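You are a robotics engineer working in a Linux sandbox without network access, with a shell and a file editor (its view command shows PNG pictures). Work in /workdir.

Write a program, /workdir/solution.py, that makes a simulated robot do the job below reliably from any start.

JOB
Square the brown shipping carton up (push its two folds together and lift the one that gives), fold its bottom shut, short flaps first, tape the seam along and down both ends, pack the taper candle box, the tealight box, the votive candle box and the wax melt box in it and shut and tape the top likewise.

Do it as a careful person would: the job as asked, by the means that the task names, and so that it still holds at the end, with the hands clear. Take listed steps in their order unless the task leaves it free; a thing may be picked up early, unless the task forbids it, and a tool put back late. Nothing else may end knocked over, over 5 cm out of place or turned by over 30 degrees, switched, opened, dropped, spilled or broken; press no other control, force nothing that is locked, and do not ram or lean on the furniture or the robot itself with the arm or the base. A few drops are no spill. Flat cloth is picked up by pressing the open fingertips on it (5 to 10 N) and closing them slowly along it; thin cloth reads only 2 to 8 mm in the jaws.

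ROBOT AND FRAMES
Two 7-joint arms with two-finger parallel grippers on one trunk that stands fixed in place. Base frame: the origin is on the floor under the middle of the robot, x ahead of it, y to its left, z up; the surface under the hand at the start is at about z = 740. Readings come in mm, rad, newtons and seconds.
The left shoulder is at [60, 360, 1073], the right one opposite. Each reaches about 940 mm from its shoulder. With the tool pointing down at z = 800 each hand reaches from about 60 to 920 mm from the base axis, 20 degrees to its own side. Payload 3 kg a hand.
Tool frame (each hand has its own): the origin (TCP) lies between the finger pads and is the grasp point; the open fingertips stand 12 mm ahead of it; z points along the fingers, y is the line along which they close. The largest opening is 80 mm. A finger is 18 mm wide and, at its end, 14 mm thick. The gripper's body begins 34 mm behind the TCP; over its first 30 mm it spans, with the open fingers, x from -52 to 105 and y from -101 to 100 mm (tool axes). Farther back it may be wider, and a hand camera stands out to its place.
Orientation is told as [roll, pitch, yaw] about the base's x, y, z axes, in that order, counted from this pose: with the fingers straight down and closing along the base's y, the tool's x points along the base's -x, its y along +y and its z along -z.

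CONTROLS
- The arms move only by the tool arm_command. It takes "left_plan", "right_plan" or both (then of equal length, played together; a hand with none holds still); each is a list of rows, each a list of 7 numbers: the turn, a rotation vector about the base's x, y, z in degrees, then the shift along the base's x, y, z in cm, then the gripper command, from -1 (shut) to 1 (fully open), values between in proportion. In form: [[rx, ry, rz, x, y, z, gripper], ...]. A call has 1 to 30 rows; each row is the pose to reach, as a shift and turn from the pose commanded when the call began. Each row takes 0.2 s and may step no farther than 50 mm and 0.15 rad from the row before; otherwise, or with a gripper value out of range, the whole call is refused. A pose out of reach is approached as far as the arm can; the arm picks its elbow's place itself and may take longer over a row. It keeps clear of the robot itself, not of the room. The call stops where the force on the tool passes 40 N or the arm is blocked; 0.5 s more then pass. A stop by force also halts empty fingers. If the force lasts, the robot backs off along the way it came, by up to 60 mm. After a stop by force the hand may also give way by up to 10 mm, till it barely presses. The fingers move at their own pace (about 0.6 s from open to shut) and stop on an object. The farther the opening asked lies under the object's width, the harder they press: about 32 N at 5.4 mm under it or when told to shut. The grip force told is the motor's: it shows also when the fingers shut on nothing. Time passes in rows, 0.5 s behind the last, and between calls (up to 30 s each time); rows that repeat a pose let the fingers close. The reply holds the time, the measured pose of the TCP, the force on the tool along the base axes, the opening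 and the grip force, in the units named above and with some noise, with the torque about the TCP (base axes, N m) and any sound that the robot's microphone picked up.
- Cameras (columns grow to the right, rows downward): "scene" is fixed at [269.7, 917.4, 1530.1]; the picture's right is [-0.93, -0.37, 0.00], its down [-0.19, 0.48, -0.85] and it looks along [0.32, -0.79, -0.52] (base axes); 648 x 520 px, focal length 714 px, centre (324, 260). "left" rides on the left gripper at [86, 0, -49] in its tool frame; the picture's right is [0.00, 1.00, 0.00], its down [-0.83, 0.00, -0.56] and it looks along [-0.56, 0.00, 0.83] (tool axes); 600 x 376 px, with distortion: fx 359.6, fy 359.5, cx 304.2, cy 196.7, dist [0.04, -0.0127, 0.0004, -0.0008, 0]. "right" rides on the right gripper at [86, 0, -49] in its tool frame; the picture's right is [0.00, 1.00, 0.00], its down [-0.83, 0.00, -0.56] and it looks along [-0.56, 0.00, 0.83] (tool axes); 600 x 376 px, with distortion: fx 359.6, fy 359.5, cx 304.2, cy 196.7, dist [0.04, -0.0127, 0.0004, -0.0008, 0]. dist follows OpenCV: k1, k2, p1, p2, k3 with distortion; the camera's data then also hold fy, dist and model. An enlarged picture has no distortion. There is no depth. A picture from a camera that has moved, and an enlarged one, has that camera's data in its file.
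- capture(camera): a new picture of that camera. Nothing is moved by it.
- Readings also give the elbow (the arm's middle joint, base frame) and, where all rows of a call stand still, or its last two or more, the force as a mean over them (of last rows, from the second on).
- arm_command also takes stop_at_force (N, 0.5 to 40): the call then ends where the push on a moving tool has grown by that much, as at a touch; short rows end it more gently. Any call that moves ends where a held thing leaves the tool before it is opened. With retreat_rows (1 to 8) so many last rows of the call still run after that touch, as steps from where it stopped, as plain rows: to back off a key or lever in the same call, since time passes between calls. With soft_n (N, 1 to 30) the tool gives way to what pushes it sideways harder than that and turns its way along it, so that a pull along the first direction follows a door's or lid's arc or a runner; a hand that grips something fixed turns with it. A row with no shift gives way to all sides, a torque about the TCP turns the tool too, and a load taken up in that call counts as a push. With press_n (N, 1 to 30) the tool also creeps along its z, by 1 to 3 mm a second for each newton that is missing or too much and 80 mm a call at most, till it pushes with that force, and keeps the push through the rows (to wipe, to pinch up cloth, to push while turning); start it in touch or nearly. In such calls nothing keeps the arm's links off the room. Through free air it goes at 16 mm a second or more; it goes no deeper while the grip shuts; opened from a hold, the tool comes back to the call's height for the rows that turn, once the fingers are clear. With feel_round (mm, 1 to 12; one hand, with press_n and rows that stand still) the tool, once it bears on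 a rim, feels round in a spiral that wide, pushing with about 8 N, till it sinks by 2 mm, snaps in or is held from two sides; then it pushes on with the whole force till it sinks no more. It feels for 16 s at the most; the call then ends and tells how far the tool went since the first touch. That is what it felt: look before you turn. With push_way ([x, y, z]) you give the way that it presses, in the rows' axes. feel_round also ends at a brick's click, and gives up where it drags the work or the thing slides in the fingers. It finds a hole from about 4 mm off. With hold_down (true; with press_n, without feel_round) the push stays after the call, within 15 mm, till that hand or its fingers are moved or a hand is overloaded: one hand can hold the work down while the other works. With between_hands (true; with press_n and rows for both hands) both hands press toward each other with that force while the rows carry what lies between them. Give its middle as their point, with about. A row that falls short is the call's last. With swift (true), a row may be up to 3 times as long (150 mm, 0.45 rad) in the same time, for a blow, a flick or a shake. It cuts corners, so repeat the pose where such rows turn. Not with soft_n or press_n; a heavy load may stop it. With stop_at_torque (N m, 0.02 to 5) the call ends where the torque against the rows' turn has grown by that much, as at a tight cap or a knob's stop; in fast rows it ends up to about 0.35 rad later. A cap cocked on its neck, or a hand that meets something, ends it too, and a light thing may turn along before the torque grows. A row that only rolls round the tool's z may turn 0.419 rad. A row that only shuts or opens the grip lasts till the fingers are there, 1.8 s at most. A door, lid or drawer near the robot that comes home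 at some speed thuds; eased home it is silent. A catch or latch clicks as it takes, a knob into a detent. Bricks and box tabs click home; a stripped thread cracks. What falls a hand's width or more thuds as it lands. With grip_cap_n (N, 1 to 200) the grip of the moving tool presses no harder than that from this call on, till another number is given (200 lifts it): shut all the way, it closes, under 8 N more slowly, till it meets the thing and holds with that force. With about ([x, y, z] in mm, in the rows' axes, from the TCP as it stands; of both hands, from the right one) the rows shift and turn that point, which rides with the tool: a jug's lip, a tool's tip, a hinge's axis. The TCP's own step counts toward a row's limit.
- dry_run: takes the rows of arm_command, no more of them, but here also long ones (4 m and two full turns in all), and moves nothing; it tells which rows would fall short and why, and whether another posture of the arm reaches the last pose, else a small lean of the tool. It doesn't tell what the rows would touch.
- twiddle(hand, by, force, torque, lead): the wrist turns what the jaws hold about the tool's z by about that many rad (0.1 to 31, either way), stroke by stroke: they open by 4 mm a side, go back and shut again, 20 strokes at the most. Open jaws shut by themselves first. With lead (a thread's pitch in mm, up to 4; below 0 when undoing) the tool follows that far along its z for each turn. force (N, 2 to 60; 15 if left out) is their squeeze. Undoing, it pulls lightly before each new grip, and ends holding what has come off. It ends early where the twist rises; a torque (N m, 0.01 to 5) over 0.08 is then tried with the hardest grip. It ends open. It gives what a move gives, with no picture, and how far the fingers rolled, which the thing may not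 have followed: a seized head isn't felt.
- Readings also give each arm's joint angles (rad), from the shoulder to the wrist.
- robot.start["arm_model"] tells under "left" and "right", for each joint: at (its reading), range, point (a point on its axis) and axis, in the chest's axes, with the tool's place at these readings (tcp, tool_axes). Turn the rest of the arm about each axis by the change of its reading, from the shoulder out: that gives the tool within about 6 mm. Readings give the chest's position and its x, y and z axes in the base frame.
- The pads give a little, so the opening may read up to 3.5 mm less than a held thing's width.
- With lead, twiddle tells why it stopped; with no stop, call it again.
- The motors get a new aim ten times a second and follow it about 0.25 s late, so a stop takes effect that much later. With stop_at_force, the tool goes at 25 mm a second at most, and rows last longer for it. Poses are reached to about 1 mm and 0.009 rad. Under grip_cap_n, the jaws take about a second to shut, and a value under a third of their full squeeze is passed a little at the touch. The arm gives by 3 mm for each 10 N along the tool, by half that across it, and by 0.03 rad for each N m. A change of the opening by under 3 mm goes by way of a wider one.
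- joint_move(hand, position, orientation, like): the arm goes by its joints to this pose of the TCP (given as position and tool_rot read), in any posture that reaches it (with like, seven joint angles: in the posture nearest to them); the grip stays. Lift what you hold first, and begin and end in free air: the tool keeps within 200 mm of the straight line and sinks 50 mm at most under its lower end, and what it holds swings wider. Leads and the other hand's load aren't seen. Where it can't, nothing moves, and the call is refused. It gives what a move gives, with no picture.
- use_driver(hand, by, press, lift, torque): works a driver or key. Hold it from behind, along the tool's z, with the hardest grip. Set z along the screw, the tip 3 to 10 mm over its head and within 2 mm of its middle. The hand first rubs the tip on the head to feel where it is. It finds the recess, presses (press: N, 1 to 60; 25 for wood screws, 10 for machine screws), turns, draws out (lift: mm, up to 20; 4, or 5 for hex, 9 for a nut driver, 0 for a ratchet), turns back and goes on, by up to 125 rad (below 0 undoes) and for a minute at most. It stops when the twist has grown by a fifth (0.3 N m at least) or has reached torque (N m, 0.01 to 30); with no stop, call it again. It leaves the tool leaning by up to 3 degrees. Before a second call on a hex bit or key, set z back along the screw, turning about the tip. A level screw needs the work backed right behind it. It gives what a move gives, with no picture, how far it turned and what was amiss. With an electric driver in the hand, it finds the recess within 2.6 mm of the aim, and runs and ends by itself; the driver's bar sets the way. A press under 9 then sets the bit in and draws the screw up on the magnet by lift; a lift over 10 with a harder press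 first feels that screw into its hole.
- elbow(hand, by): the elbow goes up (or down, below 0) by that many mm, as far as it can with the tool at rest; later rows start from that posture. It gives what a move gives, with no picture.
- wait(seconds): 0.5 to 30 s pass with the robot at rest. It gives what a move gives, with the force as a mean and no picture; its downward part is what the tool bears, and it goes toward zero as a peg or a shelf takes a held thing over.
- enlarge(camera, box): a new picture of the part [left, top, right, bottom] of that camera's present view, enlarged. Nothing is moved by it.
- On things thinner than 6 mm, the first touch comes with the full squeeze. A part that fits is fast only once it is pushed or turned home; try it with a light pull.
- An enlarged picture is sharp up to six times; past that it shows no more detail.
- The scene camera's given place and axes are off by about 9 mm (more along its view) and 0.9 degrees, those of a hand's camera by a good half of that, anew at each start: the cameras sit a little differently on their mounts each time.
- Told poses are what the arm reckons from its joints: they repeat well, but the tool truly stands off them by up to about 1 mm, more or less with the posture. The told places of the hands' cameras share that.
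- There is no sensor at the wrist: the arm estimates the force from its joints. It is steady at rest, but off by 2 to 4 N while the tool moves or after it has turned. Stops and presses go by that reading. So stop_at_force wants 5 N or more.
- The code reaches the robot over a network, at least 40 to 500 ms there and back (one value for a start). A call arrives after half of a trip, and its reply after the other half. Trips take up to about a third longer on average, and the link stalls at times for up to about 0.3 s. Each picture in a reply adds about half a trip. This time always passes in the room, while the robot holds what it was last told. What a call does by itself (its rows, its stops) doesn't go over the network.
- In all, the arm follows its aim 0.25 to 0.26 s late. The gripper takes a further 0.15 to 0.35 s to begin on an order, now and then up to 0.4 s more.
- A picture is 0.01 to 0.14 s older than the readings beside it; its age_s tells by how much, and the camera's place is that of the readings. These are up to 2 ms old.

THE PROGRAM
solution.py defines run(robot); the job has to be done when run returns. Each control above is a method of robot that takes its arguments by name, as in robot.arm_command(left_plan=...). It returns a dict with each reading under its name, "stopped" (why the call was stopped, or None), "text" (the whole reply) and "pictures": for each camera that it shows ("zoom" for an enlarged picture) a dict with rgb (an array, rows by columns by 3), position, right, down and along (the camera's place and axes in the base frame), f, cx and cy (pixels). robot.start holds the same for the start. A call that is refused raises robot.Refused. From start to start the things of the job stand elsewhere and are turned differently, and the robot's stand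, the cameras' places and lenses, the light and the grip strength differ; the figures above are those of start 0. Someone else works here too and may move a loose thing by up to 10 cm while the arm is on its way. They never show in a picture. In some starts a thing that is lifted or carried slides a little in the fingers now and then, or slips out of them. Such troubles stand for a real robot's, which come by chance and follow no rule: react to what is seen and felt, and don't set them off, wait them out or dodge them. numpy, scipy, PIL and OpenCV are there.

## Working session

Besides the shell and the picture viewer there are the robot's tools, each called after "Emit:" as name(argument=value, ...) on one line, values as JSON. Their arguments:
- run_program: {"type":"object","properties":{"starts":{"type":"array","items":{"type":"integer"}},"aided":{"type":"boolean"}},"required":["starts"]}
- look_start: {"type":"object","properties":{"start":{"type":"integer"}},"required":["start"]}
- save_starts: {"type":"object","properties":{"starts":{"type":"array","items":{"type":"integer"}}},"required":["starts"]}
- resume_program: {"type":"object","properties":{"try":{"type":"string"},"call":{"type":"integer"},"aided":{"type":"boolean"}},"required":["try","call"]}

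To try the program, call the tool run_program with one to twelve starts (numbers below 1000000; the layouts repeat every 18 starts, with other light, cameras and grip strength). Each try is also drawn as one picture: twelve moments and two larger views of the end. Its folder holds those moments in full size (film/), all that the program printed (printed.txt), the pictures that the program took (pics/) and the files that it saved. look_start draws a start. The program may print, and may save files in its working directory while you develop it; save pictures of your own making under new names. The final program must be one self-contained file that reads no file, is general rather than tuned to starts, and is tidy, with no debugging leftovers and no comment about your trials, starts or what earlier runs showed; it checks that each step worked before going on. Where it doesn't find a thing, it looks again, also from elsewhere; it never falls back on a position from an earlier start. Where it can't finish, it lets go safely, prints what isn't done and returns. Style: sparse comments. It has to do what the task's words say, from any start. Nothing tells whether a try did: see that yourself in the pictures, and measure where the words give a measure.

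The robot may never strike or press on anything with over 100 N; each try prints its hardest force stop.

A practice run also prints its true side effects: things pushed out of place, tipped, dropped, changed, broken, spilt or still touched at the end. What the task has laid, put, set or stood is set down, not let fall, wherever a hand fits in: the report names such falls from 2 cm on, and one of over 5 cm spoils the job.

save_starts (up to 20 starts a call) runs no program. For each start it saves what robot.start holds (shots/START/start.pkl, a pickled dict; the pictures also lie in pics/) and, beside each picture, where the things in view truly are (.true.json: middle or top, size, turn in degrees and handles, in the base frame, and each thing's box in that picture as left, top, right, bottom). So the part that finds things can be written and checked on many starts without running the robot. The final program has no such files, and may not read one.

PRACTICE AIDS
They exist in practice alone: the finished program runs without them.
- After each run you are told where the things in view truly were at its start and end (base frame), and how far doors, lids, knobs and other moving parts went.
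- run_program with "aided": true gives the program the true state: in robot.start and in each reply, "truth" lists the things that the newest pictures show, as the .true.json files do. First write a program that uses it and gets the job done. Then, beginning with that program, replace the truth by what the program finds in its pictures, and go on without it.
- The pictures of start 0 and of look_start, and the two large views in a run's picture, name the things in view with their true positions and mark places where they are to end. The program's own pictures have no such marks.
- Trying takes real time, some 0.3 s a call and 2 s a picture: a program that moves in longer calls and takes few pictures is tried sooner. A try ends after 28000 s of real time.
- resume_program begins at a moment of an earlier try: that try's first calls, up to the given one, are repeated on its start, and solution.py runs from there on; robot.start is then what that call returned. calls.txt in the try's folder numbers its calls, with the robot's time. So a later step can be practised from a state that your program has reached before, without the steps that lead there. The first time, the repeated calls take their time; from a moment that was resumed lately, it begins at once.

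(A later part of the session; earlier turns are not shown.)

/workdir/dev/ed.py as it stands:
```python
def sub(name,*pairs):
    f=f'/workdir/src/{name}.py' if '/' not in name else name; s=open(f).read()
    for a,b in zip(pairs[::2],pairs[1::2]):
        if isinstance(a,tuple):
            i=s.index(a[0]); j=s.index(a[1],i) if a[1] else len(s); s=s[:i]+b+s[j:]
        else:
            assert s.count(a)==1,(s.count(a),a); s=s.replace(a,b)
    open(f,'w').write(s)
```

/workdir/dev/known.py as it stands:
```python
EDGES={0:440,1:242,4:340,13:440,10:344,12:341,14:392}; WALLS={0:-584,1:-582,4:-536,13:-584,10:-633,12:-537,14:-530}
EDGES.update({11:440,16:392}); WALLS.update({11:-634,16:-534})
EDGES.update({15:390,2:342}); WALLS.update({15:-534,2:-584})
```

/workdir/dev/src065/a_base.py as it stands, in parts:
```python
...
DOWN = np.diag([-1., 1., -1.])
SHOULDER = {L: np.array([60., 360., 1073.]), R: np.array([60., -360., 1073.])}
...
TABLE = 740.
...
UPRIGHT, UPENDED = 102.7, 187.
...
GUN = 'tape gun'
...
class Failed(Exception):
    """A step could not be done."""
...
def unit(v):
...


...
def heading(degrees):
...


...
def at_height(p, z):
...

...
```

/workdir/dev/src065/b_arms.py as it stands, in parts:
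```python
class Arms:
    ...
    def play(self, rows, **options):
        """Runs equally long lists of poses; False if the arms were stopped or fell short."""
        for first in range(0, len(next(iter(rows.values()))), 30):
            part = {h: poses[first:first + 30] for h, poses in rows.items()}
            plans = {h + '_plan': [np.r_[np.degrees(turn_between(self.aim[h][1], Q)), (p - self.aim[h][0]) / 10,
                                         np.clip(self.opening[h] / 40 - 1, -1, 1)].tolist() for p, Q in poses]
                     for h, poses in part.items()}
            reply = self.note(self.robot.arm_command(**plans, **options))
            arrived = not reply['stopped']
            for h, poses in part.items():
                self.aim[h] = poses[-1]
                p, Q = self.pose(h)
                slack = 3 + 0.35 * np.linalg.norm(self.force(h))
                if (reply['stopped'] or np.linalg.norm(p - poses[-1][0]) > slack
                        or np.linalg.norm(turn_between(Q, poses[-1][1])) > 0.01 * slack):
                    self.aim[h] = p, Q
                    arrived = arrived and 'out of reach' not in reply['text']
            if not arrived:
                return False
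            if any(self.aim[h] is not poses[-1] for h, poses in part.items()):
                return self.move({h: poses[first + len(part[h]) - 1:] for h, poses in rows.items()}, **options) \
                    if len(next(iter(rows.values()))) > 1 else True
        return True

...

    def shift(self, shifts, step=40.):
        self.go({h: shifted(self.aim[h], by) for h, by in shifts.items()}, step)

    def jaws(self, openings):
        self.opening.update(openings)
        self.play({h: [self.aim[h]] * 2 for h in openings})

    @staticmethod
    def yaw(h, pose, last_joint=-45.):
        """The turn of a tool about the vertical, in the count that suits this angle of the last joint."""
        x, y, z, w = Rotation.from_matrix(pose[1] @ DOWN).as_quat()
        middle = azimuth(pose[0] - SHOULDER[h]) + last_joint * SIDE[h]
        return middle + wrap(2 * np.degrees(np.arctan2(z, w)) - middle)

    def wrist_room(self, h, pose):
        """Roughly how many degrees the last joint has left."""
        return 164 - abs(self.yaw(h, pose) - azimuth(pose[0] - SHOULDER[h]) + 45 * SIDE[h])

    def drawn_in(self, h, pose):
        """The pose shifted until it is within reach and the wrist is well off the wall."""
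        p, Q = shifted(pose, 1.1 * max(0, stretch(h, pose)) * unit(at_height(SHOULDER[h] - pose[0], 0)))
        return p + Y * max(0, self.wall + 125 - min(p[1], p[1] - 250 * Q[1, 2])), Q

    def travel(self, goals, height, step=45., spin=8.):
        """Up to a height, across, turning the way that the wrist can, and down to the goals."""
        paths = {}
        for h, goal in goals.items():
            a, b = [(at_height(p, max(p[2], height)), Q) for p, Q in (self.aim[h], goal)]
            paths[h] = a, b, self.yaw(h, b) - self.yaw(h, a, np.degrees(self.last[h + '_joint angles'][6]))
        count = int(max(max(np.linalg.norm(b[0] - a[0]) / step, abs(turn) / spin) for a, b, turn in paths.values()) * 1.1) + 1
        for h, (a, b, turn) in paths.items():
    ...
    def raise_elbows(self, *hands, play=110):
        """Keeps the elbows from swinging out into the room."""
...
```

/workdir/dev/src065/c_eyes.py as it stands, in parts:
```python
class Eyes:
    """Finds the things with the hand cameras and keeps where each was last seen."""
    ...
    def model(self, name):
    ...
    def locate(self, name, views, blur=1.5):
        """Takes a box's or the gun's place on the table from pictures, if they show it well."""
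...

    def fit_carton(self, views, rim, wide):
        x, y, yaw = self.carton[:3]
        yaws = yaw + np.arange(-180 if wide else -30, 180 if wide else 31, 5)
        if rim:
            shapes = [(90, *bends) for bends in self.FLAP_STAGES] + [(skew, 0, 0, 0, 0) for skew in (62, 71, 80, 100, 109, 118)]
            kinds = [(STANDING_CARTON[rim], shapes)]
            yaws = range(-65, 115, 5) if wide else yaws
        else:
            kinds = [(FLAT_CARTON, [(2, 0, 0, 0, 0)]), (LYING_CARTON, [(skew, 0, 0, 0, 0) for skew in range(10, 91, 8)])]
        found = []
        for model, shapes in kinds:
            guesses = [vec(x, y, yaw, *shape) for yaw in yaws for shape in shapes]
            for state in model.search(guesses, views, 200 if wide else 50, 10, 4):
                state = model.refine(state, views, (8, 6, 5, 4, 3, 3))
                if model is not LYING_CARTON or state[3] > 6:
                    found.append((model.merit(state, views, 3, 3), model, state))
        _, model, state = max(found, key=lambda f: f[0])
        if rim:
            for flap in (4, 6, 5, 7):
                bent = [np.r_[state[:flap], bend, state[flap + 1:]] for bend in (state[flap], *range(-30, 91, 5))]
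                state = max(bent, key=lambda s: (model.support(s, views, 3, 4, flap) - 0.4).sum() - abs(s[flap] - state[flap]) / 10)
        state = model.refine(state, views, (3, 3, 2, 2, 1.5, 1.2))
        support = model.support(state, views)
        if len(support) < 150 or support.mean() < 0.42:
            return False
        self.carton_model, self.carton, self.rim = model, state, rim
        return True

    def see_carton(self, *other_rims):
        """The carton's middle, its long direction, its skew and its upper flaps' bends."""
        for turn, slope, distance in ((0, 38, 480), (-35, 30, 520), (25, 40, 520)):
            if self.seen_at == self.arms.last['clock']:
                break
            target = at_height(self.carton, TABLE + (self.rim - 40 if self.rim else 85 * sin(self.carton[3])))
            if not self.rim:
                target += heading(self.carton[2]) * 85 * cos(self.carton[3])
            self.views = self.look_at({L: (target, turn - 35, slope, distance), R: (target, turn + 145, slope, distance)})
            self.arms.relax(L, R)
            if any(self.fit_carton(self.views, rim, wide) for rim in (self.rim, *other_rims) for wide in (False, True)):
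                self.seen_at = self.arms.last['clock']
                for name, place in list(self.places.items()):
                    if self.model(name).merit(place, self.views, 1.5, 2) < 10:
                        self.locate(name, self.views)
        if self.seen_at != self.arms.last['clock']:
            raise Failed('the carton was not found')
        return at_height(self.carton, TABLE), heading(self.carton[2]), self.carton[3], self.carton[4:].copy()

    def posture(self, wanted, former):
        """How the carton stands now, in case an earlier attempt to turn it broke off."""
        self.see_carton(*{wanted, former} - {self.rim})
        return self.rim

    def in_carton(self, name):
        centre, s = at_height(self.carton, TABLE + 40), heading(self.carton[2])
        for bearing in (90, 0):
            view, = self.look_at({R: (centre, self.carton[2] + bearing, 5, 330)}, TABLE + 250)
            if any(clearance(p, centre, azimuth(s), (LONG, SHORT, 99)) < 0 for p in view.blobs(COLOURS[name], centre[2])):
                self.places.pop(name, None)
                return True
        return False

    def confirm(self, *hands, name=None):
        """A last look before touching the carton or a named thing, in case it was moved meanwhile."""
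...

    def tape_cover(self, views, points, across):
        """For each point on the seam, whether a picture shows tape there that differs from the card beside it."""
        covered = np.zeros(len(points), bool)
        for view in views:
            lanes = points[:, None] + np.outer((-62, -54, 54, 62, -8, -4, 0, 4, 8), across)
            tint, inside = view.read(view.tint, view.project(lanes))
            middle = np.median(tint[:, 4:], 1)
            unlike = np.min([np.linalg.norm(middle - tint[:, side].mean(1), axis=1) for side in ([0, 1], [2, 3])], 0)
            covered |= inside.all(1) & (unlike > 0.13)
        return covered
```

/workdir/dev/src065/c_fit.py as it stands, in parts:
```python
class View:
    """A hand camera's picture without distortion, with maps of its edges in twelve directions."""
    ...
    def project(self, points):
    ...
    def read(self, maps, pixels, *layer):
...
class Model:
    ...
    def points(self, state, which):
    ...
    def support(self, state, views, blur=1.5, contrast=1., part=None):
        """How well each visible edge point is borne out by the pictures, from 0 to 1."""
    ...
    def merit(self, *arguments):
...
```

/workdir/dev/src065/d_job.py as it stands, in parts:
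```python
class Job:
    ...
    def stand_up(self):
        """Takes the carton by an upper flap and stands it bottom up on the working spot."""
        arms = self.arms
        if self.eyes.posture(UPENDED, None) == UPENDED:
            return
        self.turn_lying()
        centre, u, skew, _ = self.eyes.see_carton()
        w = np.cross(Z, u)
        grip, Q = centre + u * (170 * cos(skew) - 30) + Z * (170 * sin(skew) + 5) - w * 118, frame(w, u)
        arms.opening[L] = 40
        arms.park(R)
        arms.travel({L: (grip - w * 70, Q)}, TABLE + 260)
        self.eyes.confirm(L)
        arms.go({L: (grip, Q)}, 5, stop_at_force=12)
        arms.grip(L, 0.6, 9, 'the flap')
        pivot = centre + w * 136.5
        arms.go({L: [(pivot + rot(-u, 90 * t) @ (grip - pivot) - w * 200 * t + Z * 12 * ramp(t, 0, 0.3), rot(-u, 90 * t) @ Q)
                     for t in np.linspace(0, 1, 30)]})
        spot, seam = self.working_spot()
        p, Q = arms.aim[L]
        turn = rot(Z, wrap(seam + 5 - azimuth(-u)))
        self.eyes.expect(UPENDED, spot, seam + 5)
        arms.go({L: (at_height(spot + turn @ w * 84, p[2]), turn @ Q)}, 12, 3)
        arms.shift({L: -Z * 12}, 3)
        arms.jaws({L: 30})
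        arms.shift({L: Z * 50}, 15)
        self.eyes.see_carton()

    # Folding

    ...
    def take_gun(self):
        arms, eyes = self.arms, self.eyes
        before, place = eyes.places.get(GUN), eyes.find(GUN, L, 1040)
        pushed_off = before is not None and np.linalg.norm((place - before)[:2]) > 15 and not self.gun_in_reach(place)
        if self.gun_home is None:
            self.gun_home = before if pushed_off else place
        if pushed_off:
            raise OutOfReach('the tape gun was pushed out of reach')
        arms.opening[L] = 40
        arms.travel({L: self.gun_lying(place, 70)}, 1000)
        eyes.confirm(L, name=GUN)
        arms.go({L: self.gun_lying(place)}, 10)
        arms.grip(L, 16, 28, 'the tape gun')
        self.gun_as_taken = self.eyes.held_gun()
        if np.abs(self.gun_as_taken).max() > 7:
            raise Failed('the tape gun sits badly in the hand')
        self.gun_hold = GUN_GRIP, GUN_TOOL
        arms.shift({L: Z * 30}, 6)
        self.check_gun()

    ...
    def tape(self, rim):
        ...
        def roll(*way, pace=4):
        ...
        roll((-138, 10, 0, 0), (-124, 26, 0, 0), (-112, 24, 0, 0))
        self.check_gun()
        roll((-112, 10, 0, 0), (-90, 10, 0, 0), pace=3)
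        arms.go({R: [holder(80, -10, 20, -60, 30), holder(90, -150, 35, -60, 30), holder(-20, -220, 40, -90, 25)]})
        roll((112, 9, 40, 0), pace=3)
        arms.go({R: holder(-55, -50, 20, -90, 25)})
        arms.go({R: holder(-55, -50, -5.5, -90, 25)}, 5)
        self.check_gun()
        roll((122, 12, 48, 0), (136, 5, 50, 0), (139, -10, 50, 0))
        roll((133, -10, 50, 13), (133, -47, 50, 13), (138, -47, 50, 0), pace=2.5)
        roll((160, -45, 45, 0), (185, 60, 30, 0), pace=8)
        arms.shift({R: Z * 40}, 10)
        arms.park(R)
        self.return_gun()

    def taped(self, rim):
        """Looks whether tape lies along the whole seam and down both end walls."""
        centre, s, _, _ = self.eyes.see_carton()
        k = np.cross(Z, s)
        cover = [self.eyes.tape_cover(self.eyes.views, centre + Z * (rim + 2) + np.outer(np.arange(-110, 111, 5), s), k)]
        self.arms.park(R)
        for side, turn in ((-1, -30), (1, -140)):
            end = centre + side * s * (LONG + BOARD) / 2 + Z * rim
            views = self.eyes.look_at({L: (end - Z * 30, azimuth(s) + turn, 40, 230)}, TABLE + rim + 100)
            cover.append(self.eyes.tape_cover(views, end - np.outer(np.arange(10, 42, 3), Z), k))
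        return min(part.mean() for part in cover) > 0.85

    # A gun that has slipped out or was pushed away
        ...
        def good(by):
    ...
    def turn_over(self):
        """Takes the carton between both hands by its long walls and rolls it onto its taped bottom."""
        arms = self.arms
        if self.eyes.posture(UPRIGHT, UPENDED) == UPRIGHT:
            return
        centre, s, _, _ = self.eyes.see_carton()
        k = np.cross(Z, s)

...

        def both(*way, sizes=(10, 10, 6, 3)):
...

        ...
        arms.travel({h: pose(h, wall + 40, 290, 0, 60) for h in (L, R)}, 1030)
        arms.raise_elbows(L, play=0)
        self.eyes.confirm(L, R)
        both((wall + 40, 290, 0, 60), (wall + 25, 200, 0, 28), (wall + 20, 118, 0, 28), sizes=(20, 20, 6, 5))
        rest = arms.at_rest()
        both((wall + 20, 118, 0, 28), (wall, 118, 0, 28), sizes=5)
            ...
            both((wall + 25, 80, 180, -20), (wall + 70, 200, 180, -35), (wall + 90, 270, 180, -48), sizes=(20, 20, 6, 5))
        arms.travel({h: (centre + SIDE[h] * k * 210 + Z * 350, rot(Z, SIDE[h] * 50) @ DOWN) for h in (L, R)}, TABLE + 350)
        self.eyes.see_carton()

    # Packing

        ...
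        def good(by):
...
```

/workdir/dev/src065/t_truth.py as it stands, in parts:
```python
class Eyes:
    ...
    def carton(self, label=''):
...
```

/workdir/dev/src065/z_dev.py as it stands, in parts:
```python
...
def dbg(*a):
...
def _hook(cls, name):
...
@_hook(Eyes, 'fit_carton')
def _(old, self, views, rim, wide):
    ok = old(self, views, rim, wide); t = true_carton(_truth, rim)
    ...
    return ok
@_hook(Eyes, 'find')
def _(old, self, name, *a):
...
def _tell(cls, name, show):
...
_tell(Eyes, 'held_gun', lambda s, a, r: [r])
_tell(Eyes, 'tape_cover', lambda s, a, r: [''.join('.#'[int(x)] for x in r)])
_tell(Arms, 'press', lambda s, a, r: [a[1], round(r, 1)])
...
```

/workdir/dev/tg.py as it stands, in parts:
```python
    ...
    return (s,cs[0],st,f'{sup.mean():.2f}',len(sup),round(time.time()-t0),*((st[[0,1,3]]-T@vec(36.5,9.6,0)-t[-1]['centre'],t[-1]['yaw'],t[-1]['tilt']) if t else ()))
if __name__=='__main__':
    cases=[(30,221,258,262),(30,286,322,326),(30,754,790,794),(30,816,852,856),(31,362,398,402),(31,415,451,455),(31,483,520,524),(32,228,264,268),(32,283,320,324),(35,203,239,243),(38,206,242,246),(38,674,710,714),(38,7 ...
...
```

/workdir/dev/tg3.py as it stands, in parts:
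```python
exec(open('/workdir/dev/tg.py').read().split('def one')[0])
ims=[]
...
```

View /workdir/v/m.png

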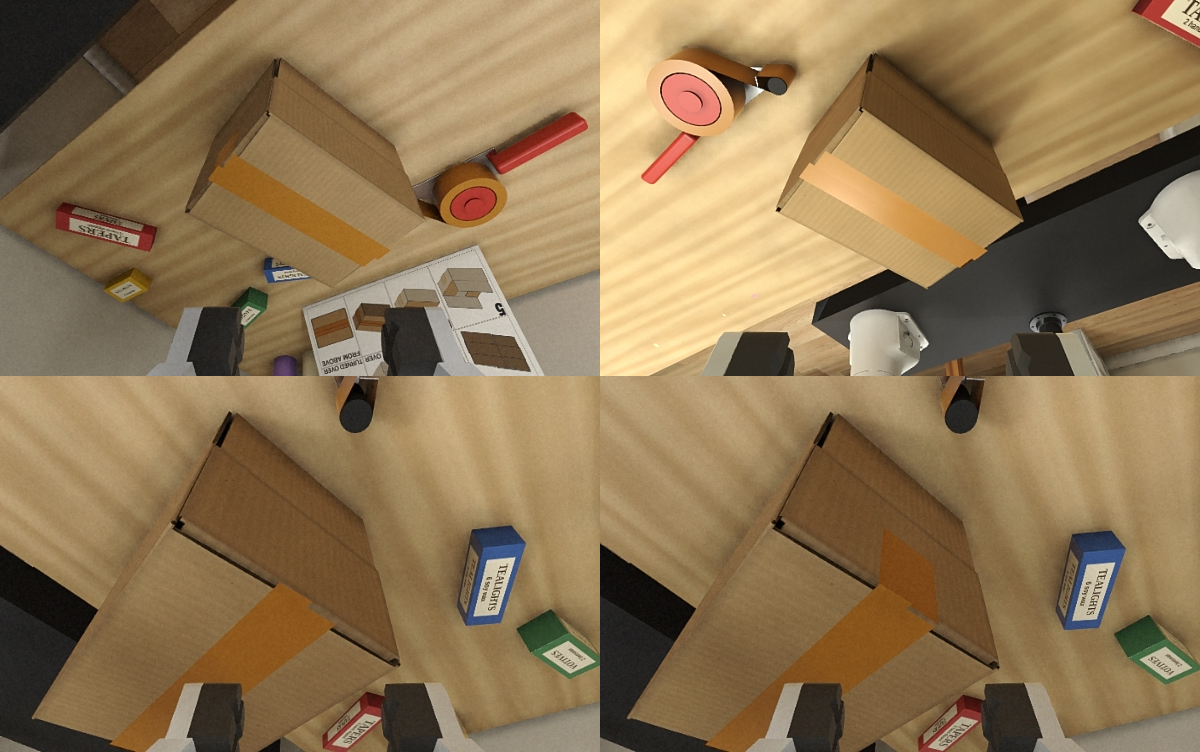

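```bash
cd /workdir; cat > /tmp/e3.py <<'EOF'
exec(open('/workdir/dev/ed.py').read())
sub('c_eyes',
'''    def fit_carton(self, views, rim, wide):
        x, y, yaw = self.carton[:3]
''','''    def fit_carton(self, rim, wide=False):
        """The merit, model, state and rim of the best fit near the last place, else farther round; None if none is good."""
        (x, y, yaw), views = self.carton[:3], self.views
''',
'''            return False
        self.carton_model, self.carton, self.rim = model, state, rim
        return True
''','''            return None if wide else self.fit_carton(rim, True)
        return model.merit(state, views, 2, 3), model, state, rim
''',
'''            if any(self.fit_carton(self.views, rim, wide) for rim in (self.rim, *other_rims) for wide in (False, True)):
''','''            fits = list(filter(None, map(self.fit_carton, {self.rim, *other_rims})))
            if fits:
                _, self.carton_model, self.carton, self.rim = max(fits, key=lambda fit: fit[0] + 99 * self.tape_on_top(*fit[2:]))
''',
('    def posture(','    def in_carton'),
'''    def stands(self, wanted, former):
        """Whether the carton has been turned from one posture to the other."""
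        self.see_carton(wanted, former)
        return self.rim == wanted

''',
('    def tape_cover',None),
'''    @staticmethod
    def tape_cover(views, points, across):
        """The share of points on the seam where a picture shows tape that differs from the card beside it."""
        covered = np.zeros(len(points), bool)
        for view in views:
            lanes = points[:, None] + np.outer((-62, -54, 54, 62, -8, -4, 0, 4, 8), across)
            tint, inside = view.read(view.tint, view.project(lanes))
            middle = np.median(tint[:, 4:], 1)
            unlike = np.min([np.linalg.norm(middle - tint[:, side].mean(1), axis=1) for side in ([0, 1], [2, 3])], 0)
            covered |= inside.all(1) & (unlike > 0.13)
        return covered.mean()

    def tape_on_top(self, carton, rim):
        seam = at_height(carton, TABLE + (rim or 0) + 2) + np.outer(np.arange(-110, 111, 5), heading(carton[2]))
        return bool(rim) and self.tape_cover(self.views, seam, heading(carton[2] + 90)) > 0.85
''')
sub('d_job',
"        if self.eyes.posture(UPENDED, None) == UPENDED:","        if self.eyes.stands(UPENDED, None):",
'''        arms.shift({L: Z * 50}, 15)
        self.eyes.see_carton()
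''','''        arms.shift({L: Z * 50}, 15)
        if not self.eyes.stands(UPENDED, None):
            raise Failed('the carton does not stand')
''',
"        if self.eyes.posture(UPRIGHT, UPENDED) == UPRIGHT:","        if self.eyes.stands(UPRIGHT, UPENDED):",
'''TABLE + 350)
        self.eyes.see_carton()
''','''TABLE + 350)
        if not self.eyes.stands(UPRIGHT, UPENDED):
            raise Failed('the carton is still bottom up')
''',
'''        both((wall + 40, 290, 0, 60), (wall + 25, 200, 0, 28), (wall + 20, 118, 0, 28), sizes=(20, 20, 6, 5))
''','''        both((wall + 40, 290, 0, 60), (wall + 25, 200, 0, 28), sizes=(20, 20, 6, 5))
        arms.raise_elbows(R, play=60)
        both((wall + 25, 200, 0, 28), (wall + 20, 118, 0, 28), sizes=20)
''',
'''        eyes.confirm(L, name=GUN)
''','''        arms.raise_elbows(L, play=0)
        eyes.confirm(L, name=GUN)
''',
"roll((122, 12, 48, 0), (136, 5, 50, 0), (139, -10, 50, 0))","roll((122, 12, 48, 0), (138, 12, 50, 0), (147, 2, 50, 0), (140, -10, 50, 0))",
"        cover = [self.eyes.tape_cover(self.eyes.views, centre + Z * (rim + 2) + np.outer(np.arange(-110, 111, 5), s), k)]\n",
"        covered = [self.eyes.tape_on_top(self.eyes.carton, rim)]\n",
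'''            cover.append(self.eyes.tape_cover(views, end - np.outer(np.arange(10, 42, 3), Z), k))
        return min(part.mean() for part in cover) > 0.85
''','''            covered.append(self.eyes.tape_cover(views, end - np.outer(np.arange(10, 42, 3), Z), k) > 0.85)
        return all(covered)
''')
sub('z_dev',
('''def _(old, self, views, rim, wide):''',"@_hook(Eyes, 'find')"),
'''def _(old, self, rim, wide=False):
    ok = old(self, rim, wide)
    dbg('C', rim, *([ok[2].round(), f'{ok[1].support(ok[2], self.views).mean():.2f}', round(ok[0])] if ok else ['NOT FOUND', wide]))
    return ok
''',
"_tell(Eyes, 'tape_cover', lambda s, a, r: [''.join('.#'[int(x)] for x in r)])","_tell(Job, 'taped', lambda s, a, r: [r])")
EOF
python3 /tmp/e3.py
cat > dev/tp.py <<'EOF'
src=open('/workdir/dev/tg.py').read()
exec(src[:src.index("def one")])
def one(f):
    d=ld(f); out=[f[-30:-15],d['stage'],d['eyes']['rim']]
    e=Eyes(None,None); vars(e).update(d['eyes'])
    e.views=[View(p,e.mounts[h],d['widths'][h]) for h,p in d['pics'].items() if h!='scene']
    for rim in (UPENDED,UPRIGHT if d['stage']==6 else None):
        t=time.time(); ok=e.fit_carton(rim)
        out+=[f'| {ok[0]:.0f} {e.tape_on_top(*ok[2:])}' if ok else '| no', round(time.time()-t)]
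    return out
if __name__=='__main__':
    fs=[f for f in sorted(glob.glob('/workdir/runs/065_start*/look_*see_carton.pkl')) if ld(f)['stage'] in (3,6)]
    for r in Pool(2).map(one,fs): print(*r)
EOF
time OMP_NUM_THREADS=1 python3 dev/tp.py | cut -c4- | paste - - ; python3 - <<'EOF'
import glob,re,ast
src=open('/workdir/dev/tg.py').read(); exec(src[:src.index("def one")])
def log(d):
    o={}
    for l in open(d+'/log.txt'):
        n,h,rest=l.split(' ',2); o[int(n),h]=[ast.literal_eval(x) for x in re.findall(r'\[[^\]]*\]',rest)]
    return o
for d in sorted(glob.glob('/workdir/runs/065_start*')):
    o=log(d)
    n=[int(l.split()[0]) for l in open(d+'/dbg.txt') if 'press 10' in l][0]
    p,r,_,q,el=o[n,'r']; Q=Rotation.from_euler('xyz',r).as_matrix()@DOWN
    print(d[-3:],q[2],round((el-SHOULDER[R])@unit(np.cross(Z,p-250*Q[:,2]-SHOULDER[R]))),end='; ')
EOF
```

```text
100/look_133 3 None | no 12 | 161 False 1	100/look_159 3 187.0 | 168 False 2 | no 20
100/look_306 6 187.0 | 136 True 2 | 99 True 2	100/look_342 6 102.7 | 77 False 2 | 150 True 2
101/look_113 3 None | 14 False 12 | 220 False 1	101/look_138 3 187.0 | 186 False 2 | no 20
101/look_285 6 187.0 | 120 True 2 | 87 False 2	101/look_324 6 102.7 | 104 False 2 | 181 False 2
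102/look_109 3 None | no 11 | 150 False 1	102/look_135 3 187.0 | 167 False 2 | no 20
102/look_285 6 187.0 | 131 True 2 | 90 False 2	102/look_317 6 102.7 | 124 True 2 | 86 False 2
103/look_116 3 None | no 12 | 243 False 1	103/look_141 3 187.0 | 200 False 2 | 8 False 19
103/look_351 6 187.0 | 156 True 2 | 113 False 2	103/look_389 6 102.7 | 129 False 2 | 191 True 2
104/look_113 3 None | 35 False 2 | 231 False 1	104/look_140 3 187.0 | 205 False 2 | no 20
104/look_290 6 187.0 | 168 True 2 | 114 False 2	104/look_327 6 102.7 | 133 False 2 | 207 True 2
105/look_091 3 None | no 12 | 173 False 1	105/look_117 3 187.0 | 168 False 2 | no 20
105/look_267 6 187.0 | 126 True 2 | 89 False 2	105/look_304 6 102.7 | 79 False 2 | 156 True 2
106/look_119 3 None | -3 False 2 | 229 False 1	106/look_145 3 187.0 | 186 False 2 | no 19
106/look_293 6 187.0 | 127 True 2 | 113 False 2	106/look_331 6 102.7 | 82 False 2 | 181 True 2
107/look_095 3 None | 18 False 2 | 225 False 1	107/look_121 3 187.0 | 201 False 2 | -17 False 20
107/look_270 6 187.0 | 162 True 2 | 110 False 2	107/look_309 6 102.7 | 118 False 2 | 201 True 2
108/look_089 3 None | no 11 | 212 False 1	108/look_114 3 187.0 | 169 False 2 | no 20
108/look_256 6 187.0 | 108 True 2 | 66 False 2	108/look_294 6 102.7 | 60 False 2 | 132 True 2
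109/look_097 3 None | 23 False 2 | 236 False 1	109/look_128 3 187.0 | 201 False 2 | no 20
109/look_579 6 187.0 | 143 True 2 | 92 False 2	109/look_622 6 102.7 | 107 False 2 | 195 True 2
110/look_090 3 None | -14 False 12 | 162 False 1	110/look_116 3 187.0 | 182 False 2 | no 20
110/look_265 6 187.0 | 139 True 2 | 88 False 2	110/look_302 6 102.7 | 85 False 2 | 174 True 2
111/look_115 3 None | no 11 | 212 False 1	111/look_140 3 187.0 | 171 False 2 | no 20
111/look_285 6 187.0 | 108 True 2 | 70 False 2	111/look_323 6 102.7 | 93 False 2 | 165 True 2
100 0.32 -14; 101 0.29 -13; 102 0.81 -92; 103 0.23 -5; 104 0.39 -24; 105 0.16 8; 106 0.16 8; 107 0.22 0; 108 0.3 -16; 109 0.61 -45; 110 0.31 -13; 111 0.18 4; 
real	4m15.048s
user	7m51.963s
sys	0m1.068s
```

```bash
cd /workdir; cat > /tmp/e4.py <<'EOF'
exec(open('/workdir/dev/ed.py').read())
sub('c_eyes',
('    def fit_carton','        (x, y, yaw), views'),'''    def fit_carton(self, rim, wide):
        """The merit, model, state and rim of the best fit to the last views."""
''',
('        support = model.support(state, views)\n        if len(support) < 150','    def see_carton'),
'''        # Shut and bottom up, the carton has much the same outline as open and upright: the tape tells which it is.
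        return model.merit(state, views, 2, 3) + 40 * (rim == UPENDED and self.tape_on_top(state, rim)), model, state, rim

''',
('            fits = list(filter','        if self.seen_at != '),
'''            for wide in (False, True):
                merit, *fit = max((self.fit_carton(rim, wide) for rim in {self.rim, *other_rims}), key=lambda fit: fit[0])
                if merit > (45 if wide else 90):
                    self.carton_model, self.carton, self.rim = fit
                    self.seen_at = self.arms.last['clock']
                    self.follow_things()
                    break
''',
'''    def stands(''','''    def follow_things(self):
        for name, place in list(self.places.items()):
            if self.model(name).merit(place, self.views, 1.5, 2) < 10:
                self.locate(name, self.views)

    def stands(''',
"TABLE + (rim or 0) + 2","TABLE + rim + 2","return bool(rim) and self.tape_cover","return self.tape_cover")
EOF
python3 /tmp/e4.py
cat > dev/tp.py <<'EOF'
src=open('/workdir/dev/tg.py').read()
exec(src[:src.index("def one")])
def one(f):
    d=ld(f)
    e=Eyes(None,None); vars(e).update(d['eyes'])
    e.views=[View(p,e.mounts[h],d['widths'][h]) for h,p in d['pics'].items() if h!='scene']
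    return f.split('/')[-2],d['stage'],round(e.fit_carton(e.rim,False)[0])
if __name__=='__main__':
    fs=sorted(glob.glob('/workdir/runs/065_start*/look_*see_carton.pkl'))
    rs=Pool(2).map(one,fs)
    for st in sorted({r[1] for r in rs}): print(st,sorted(r[2] for r in rs if r[1]==st)[:12])
EOF
time OMP_NUM_THREADS=1 python3 dev/tp.py
```

```text
2 [147, 164, 165, 168, 169, 170, 170, 171, 172, 176, 177, 181]
3 [150, 161, 162, 167, 168, 168, 169, 171, 173, 182, 186, 186]
4 [148, 149, 153, 154, 156, 157, 159, 163, 163, 164, 165, 165]
6 [86, 132, 148, 148, 150, 156, 160, 165, 166, 167, 171, 174]
7 [82, 83, 84, 176]
8 [128, 151, 153, 163, 171, 172, 177, 195, 195, 195, 206]
9 [127, 150, 153, 161, 165, 168, 169, 180, 192, 194, 207]
10 [133, 150, 156, 166, 170, 170, 171, 185, 188, 191, 201]
11 [79, 93, 109, 112, 115, 115, 118, 124, 136, 137, 140, 141]
real	4m1.466s
user	7m44.561s
sys	0m4.513s
```

```bash
cd /workdir; sed -i 's/(45 if wide else 90)/(45 if wide else 70)/' src/c_eyes.py; grep -n 'posture\|tape_cover\|fit_carton\|see_carton' dev/fake.py | head; ./mk fails=8; timeout 550 python3 dev/fake.py 0 2>&1 | tail -4; sed -n '/def see_carton/,/def stands/p' src/c_eyes.py
```

```text
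31:Eyes.look=lambda s,*h,**k:(s.arms.wait(),[None]*len(h))[1]; Eyes.confirm=lambda *a,**k:None; Eyes.locate=lambda *a:True; Eyes.fit_carton=lambda *a:True; Model.merit=lambda *a:99
32:Eyes.held_gun=lambda s:np.zeros(6); Eyes.tape_cover=lambda *a:np.ones(3)
46:def fg(e): e.see_carton(); e.arms.park(R); e.look_at({L:(gun_point(G),0,25,380)}); e.places[GUN]=G[:3].copy(); return G.copy()
  File "<string>", line 1045, in square
  File "<string>", line 903, in see_carton
  File "<string>", line 903, in <lambda>
TypeError: 'bool' object is not subscriptable
    def see_carton(self, *other_rims):
        """The carton's middle, its long direction, its skew and its upper flaps' bends."""
        for turn, slope, distance in ((0, 38, 480), (-35, 30, 520), (25, 40, 520)):
            if self.seen_at == self.arms.last['clock']:
                break
            target = at_height(self.carton, TABLE + (self.rim - 40 if self.rim else 85 * sin(self.carton[3])))
            if not self.rim:
                target += heading(self.carton[2]) * 85 * cos(self.carton[3])
            self.views = self.look_at({L: (target, turn - 35, slope, distance), R: (target, turn + 145, slope, distance)})
            self.arms.relax(L, R)
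            for wide in (False, True):
                merit, *fit = max((self.fit_carton(rim, wide) for rim in {self.rim, *other_rims}), key=lambda fit: fit[0])
                if merit > (45 if wide else 70):
                    self.carton_model, self.carton, self.rim = fit
                    self.seen_at = self.arms.last['clock']
                    self.follow_things()
                    break
        if self.seen_at != self.arms.last['clock']:
            raise Failed('the carton was not found')
        return at_height(self.carton, TABLE), heading(self.carton[2]), self.carton[3], self.carton[4:].copy()

    def follow_things(self):
        for name, place in list(self.places.items()):
            if self.model(name).merit(place, self.views, 1.5, 2) < 10:
                self.locate(name, self.views)

    def stands(self, wanted, former):
```

```bash
cd /workdir; sed -i 's/Eyes.fit_carton=lambda \*a:True/Eyes.fit_carton=lambda e,*a:(200,e.carton_model,e.carton,e.rim)/; s/Eyes.tape_cover=lambda \*a:np.ones(3)/Eyes.tape_cover=lambda *a:1./' dev/fake.py; timeout 550 python3 dev/fake.py 0 7 2>&1 | tail -4
```

```text
0: t 883 [537.  67.  21.] take_gun/l/far 4; return_gun/l/far 4; pack/r/far 5;
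7: tea [810. -28.  76.]-> [790. -38.] 20  t 934 [497.  37.  20.] turn_over/l/wrist 2;
```

Emit:
run_program(starts=[112,113,114,115,116,117,118,119,120,121,122,123])

```text
start 112: the program ran to its end; ended at 1187 s after 601 calls; force stops 0; side effects: none; picture: runs/066_start112/film.png
truly, at the start (base frame, mm): brown shipping carton middle [530.0, 105.0, 742.0], turned -90.0 degrees; taper candle box middle [564.0, -319.0, 753.0], turned 118.0 degrees; brown shipping carton inside top [485.0, 105.0, 828.0], turned -90.0 degrees; tealight box middle [818.0, -17.0, 757.0], turned 93.0 degrees; votive candle box middle [725.0, -66.0, 761.0], turned -173.0 degrees; wax melt box middle [702.0, -293.0, 754.0], turned 58.0 degrees; brown shipping carton left wall middle [530.0, 140.0, 749.0], turned to 2.0 degrees (shut 90.0, open 0.0); brown shipping carton left bottom flap middle [440.0, 140.0, 749.0], turned to 0.0 degrees (shut 90.0, open 0.0); brown shipping carton left top flap middle [620.0, 140.0, 749.0], turned to 0.0 degrees (shut 90.0, open 0.0); brown shipping carton front bottom flap middle [436.0, 105.0, 742.0], turned to 0.0 degrees (shut 90.0, open 0.0); brown shipping carton front top flap middle [624.0, 105.0, 742.0], turned to 0.0 degrees (shut 90.0, open 0.0); brown shipping carton right bottom flap middle [440.0, -100.0, 745.0], turned to -0.0 degrees (shut 90.0, open 0.0); brown shipping carton right wall middle [530.0, -100.0, 745.0], turned to 2.0 degrees (shut 90.0, open 0.0); brown shipping carton back bottom flap middle [436.0, -65.0, 752.0], turned to 0.0 degrees (shut 90.0, open 0.0); brown shipping carton back wall middle [530.0, -65.0, 752.0], turned to 178.0 degrees (shut 90.0, open 0.0); brown shipping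 carton right top flap middle [620.0, -100.0, 745.0], turned to -0.0 degrees (shut 90.0, open 0.0)
truly, at the end (base frame, mm): brown shipping carton middle [463.0, 107.0, 792.0], turned 21.0 degrees; brown shipping carton back top flap middle [511.0, -14.0, 843.0], turned to 90.3 degrees (shut 90.0, open 0.0); brown shipping carton back wall middle [526.0, -54.0, 792.0], turned to 90.7 degrees (shut 90.0, open 0.0); brown shipping carton left top flap middle [421.0, -1.0, 839.0], turned to 90.0 degrees (shut 90.0, open 0.0); brown shipping carton right top flap middle [568.0, 54.0, 839.0], turned to 90.0 degrees (shut 90.0, open 0.0); brown shipping carton front top flap middle [478.0, 67.0, 843.0], turned to 90.2 degrees (shut 90.0, open 0.0)
truly, parts that move: brown shipping carton left wall turns from 90 (shut) to 0 (open) degrees: 2 at the start, 2 to 131.7 on the way, 89.3 at the end; brown shipping carton left bottom flap turns from 90 (shut) to 0 (open) degrees: 0 at the start, 0 to 120.6 on the way, 89.7 at the end; brown shipping carton left top flap turns from 90 (shut) to 0 (open) degrees: 0 at the start, 0 to 103.8 on the way, 90 at the end; brown shipping carton front bottom flap turns from 90 (shut) to 0 (open) degrees: 0 at the start, -1.5 to 90.3 on the way, 90 at the end; brown shipping carton front top flap turns from 90 (shut) to 0 (open) degrees: 0 at the start, -0.5 to 90.3 on the way, 90.2 at the end; brown shipping carton right bottom flap turns from 90 (shut) to 0 (open) degrees: -0 at the start, -0 to 122.8 on the way, 89.7 at the end; brown shipping carton right wall turns from 90 (shut) to 0 (open) degrees: 2 at the start, 2 to 89.9 on the way, 89.3 at the end; brown shipping carton back bottom flap turns from 90 (shut) to 0 (open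) degrees: 0 at the start, -2.9 to 90.3 on the way, 90 at the end

start 113: the program ran to its end; ended at 1283 s after 652 calls; force stops 0; side effects: none; picture: runs/066_start113/film.png
truly, at the start (base frame, mm): brown shipping carton middle [593.0, 44.0, 742.0], turned -84.0 degrees; taper candle box middle [550.0, -336.0, 753.0], turned 5.0 degrees; brown shipping carton inside top [549.0, 40.0, 829.0], turned -84.0 degrees; tealight box middle [883.0, -181.0, 757.0], turned 161.0 degrees; votive candle box middle [755.0, -278.0, 761.0], turned 14.0 degrees; wax melt box middle [761.0, -384.0, 754.0], turned 8.0 degrees; brown shipping carton left wall middle [590.0, 79.0, 749.0], turned to 2.0 degrees (shut 90.0, open 0.0); brown shipping carton left bottom flap middle [501.0, 70.0, 749.0], turned to 0.0 degrees (shut 90.0, open 0.0); brown shipping carton left top flap middle [680.0, 88.0, 749.0], turned to 0.0 degrees (shut 90.0, open 0.0); brown shipping carton front bottom flap middle [500.0, 35.0, 742.0], turned to -0.0 degrees (shut 90.0, open 0.0); brown shipping carton back bottom flap middle [517.0, -134.0, 752.0], turned to 0.0 degrees (shut 90.0, open 0.0); brown shipping carton front top flap middle [687.0, 53.0, 742.0], turned to -0.0 degrees (shut 90.0, open 0.0); brown shipping carton back wall middle [610.0, -125.0, 752.0], turned to 178.0 degrees (shut 90.0, open 0.0); brown shipping carton back top flap middle [704.0, -116.0, 752.0], turned to 0.0 degrees (shut 90.0, open 0.0); red tape gun middle [854.0, 271.0, 769.0], turned -80.0 degrees
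truly, at the end (base frame, mm): brown shipping carton middle [529.0, 157.0, 792.0], turned 21.0 degrees; brown shipping carton back top flap middle [579.0, 36.0, 843.0], turned to 90.3 degrees (shut 90.0, open 0.0); brown shipping carton back wall middle [595.0, -4.0, 792.0], turned to 90.8 degrees (shut 90.0, open 0.0); brown shipping carton front top flap middle [545.0, 117.0, 843.0], turned to 90.2 degrees (shut 90.0, open 0.0); brown shipping carton left top flap middle [489.0, 48.0, 839.0], turned to 90.0 degrees (shut 90.0, open 0.0)
truly, parts that move: brown shipping carton left wall turns from 90 (shut) to 0 (open) degrees: 2 at the start, 2 to 133.5 on the way, 89.2 at the end; brown shipping carton left bottom flap turns from 90 (shut) to 0 (open) degrees: 0 at the start, 0 to 120.9 on the way, 89.7 at the end; brown shipping carton left top flap turns from 90 (shut) to 0 (open) degrees: 0 at the start, 0 to 103.8 on the way, 90 at the end; brown shipping carton front bottom flap turns from 90 (shut) to 0 (open) degrees: -0 at the start, -1.5 to 90.3 on the way, 90 at the end; brown shipping carton back bottom flap turns from 90 (shut) to 0 (open) degrees: 0 at the start, -3.1 to 90.3 on the way, 90 at the end; brown shipping carton front top flap turns from 90 (shut) to 0 (open) degrees: -0 at the start, -0.4 to 90.3 on the way, 90.2 at the end; brown shipping carton back wall turns from 90 (shut) to 0 (open) degrees: 178 at the start, 46.5 to 178 on the way, 90.8 at the end; brown shipping carton back top flap turns from 90 (shut) to 0 (open) degrees: 0 at the start, -1.8 to 90.3 on the way, 90.3 at the end
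Folding and taping the bottom: an arm could not reach.

start 114: the program ran to its end; ended at 1177 s after 592 calls; force stops 0; side effects: none; picture: runs/066_start114/film.png
truly, at the start (base frame, mm): taper candle box middle [548.0, -289.0, 753.0], turned -166.0 degrees; brown shipping carton inside top [462.0, 99.0, 829.0], turned -87.0 degrees; tealight box middle [738.0, -104.0, 757.0], turned 129.0 degrees; votive candle box middle [769.0, -256.0, 761.0], turned -101.0 degrees; wax melt box middle [524.0, -452.0, 754.0], turned -92.0 degrees; red tape gun middle [683.0, 258.0, 769.0], turned -76.0 degrees; brown shipping carton left top flap middle [594.0, 143.0, 749.0], turned to 0.0 degrees (shut 90.0, open 0.0); brown shipping carton front top flap middle [600.0, 108.0, 742.0], turned to -0.0 degrees (shut 90.0, open 0.0); brown shipping carton right bottom flap middle [429.0, -108.0, 745.0], turned to -0.0 degrees (shut 90.0, open 0.0); brown shipping carton left wall middle [504.0, 137.0, 749.0], turned to 2.0 degrees (shut 90.0, open 0.0); brown shipping carton right wall middle [519.0, -103.0, 745.0], turned to 2.0 degrees (shut 90.0, open 0.0); brown shipping carton back bottom flap middle [423.0, -73.0, 752.0], turned to 0.0 degrees (shut 90.0, open 0.0); brown shipping carton back wall middle [516.0, -67.0, 752.0], turned to 178.0 degrees (shut 90.0, open 0.0); brown shipping carton right top flap middle [608.0, -97.0, 745.0], turned to -0.0 degrees (shut 90.0, open 0.0); brown shipping carton left bottom flap middle [414.0, 132.0, 749.0], turned to 0.0 degrees (shut 90.0, open 0.0); brown shipping carton back top flap middle [610.0, -62.0, 752.0], turned to 0.0 degrees (shut 90.0, open 0.0)
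truly, at the end (base frame, mm): brown shipping carton middle [462.0, 105.0, 792.0], turned 20.0 degrees; brown shipping carton back top flap middle [509.0, -17.0, 843.0], turned to 90.3 degrees (shut 90.0, open 0.0); brown shipping carton back wall middle [524.0, -57.0, 792.0], turned to 90.7 degrees (shut 90.0, open 0.0); brown shipping carton left top flap middle [419.0, -3.0, 839.0], turned to 90.0 degrees (shut 90.0, open 0.0); brown shipping carton right top flap middle [567.0, 51.0, 839.0], turned to 90.0 degrees (shut 90.0, open 0.0); brown shipping carton left wall middle [379.0, -18.0, 792.0], turned to 89.3 degrees (shut 90.0, open 0.0); brown shipping carton front top flap middle [477.0, 65.0, 843.0], turned to 90.2 degrees (shut 90.0, open 0.0); red tape gun middle [685.0, 259.0, 769.0], turned -76.0 degrees
truly, parts that move: brown shipping carton left top flap turns from 90 (shut) to 0 (open) degrees: 0 at the start, 0 to 103.8 on the way, 90 at the end; brown shipping carton front top flap turns from 90 (shut) to 0 (open) degrees: -0 at the start, -0.4 to 90.3 on the way, 90.2 at the end; brown shipping carton right bottom flap turns from 90 (shut) to 0 (open) degrees: -0 at the start, -0 to 121.2 on the way, 89.7 at the end; brown shipping carton left wall turns from 90 (shut) to 0 (open) degrees: 2 at the start, 2 to 132.8 on the way, 89.3 at the end; brown shipping carton right wall turns from 90 (shut) to 0 (open) degrees: 2 at the start, 2 to 89.9 on the way, 89.3 at the end; brown shipping carton back bottom flap turns from 90 (shut) to 0 (open) degrees: 0 at the start, -3.2 to 90.3 on the way, 90 at the end; brown shipping carton back wall turns from 90 (shut) to 0 (open) degrees: 178 at the start, 47.2 to 178 on the way, 90.7 at the end; brown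 shipping carton right top flap turns from 90 (shut) to 0 (open) degrees: -0 at the start, -0 to 110 on the way, 90 at the end

start 115: the program ran to its end; ended at 867 s after 484 calls; force stops 0; side effects: none; picture: runs/066_start115/film.png
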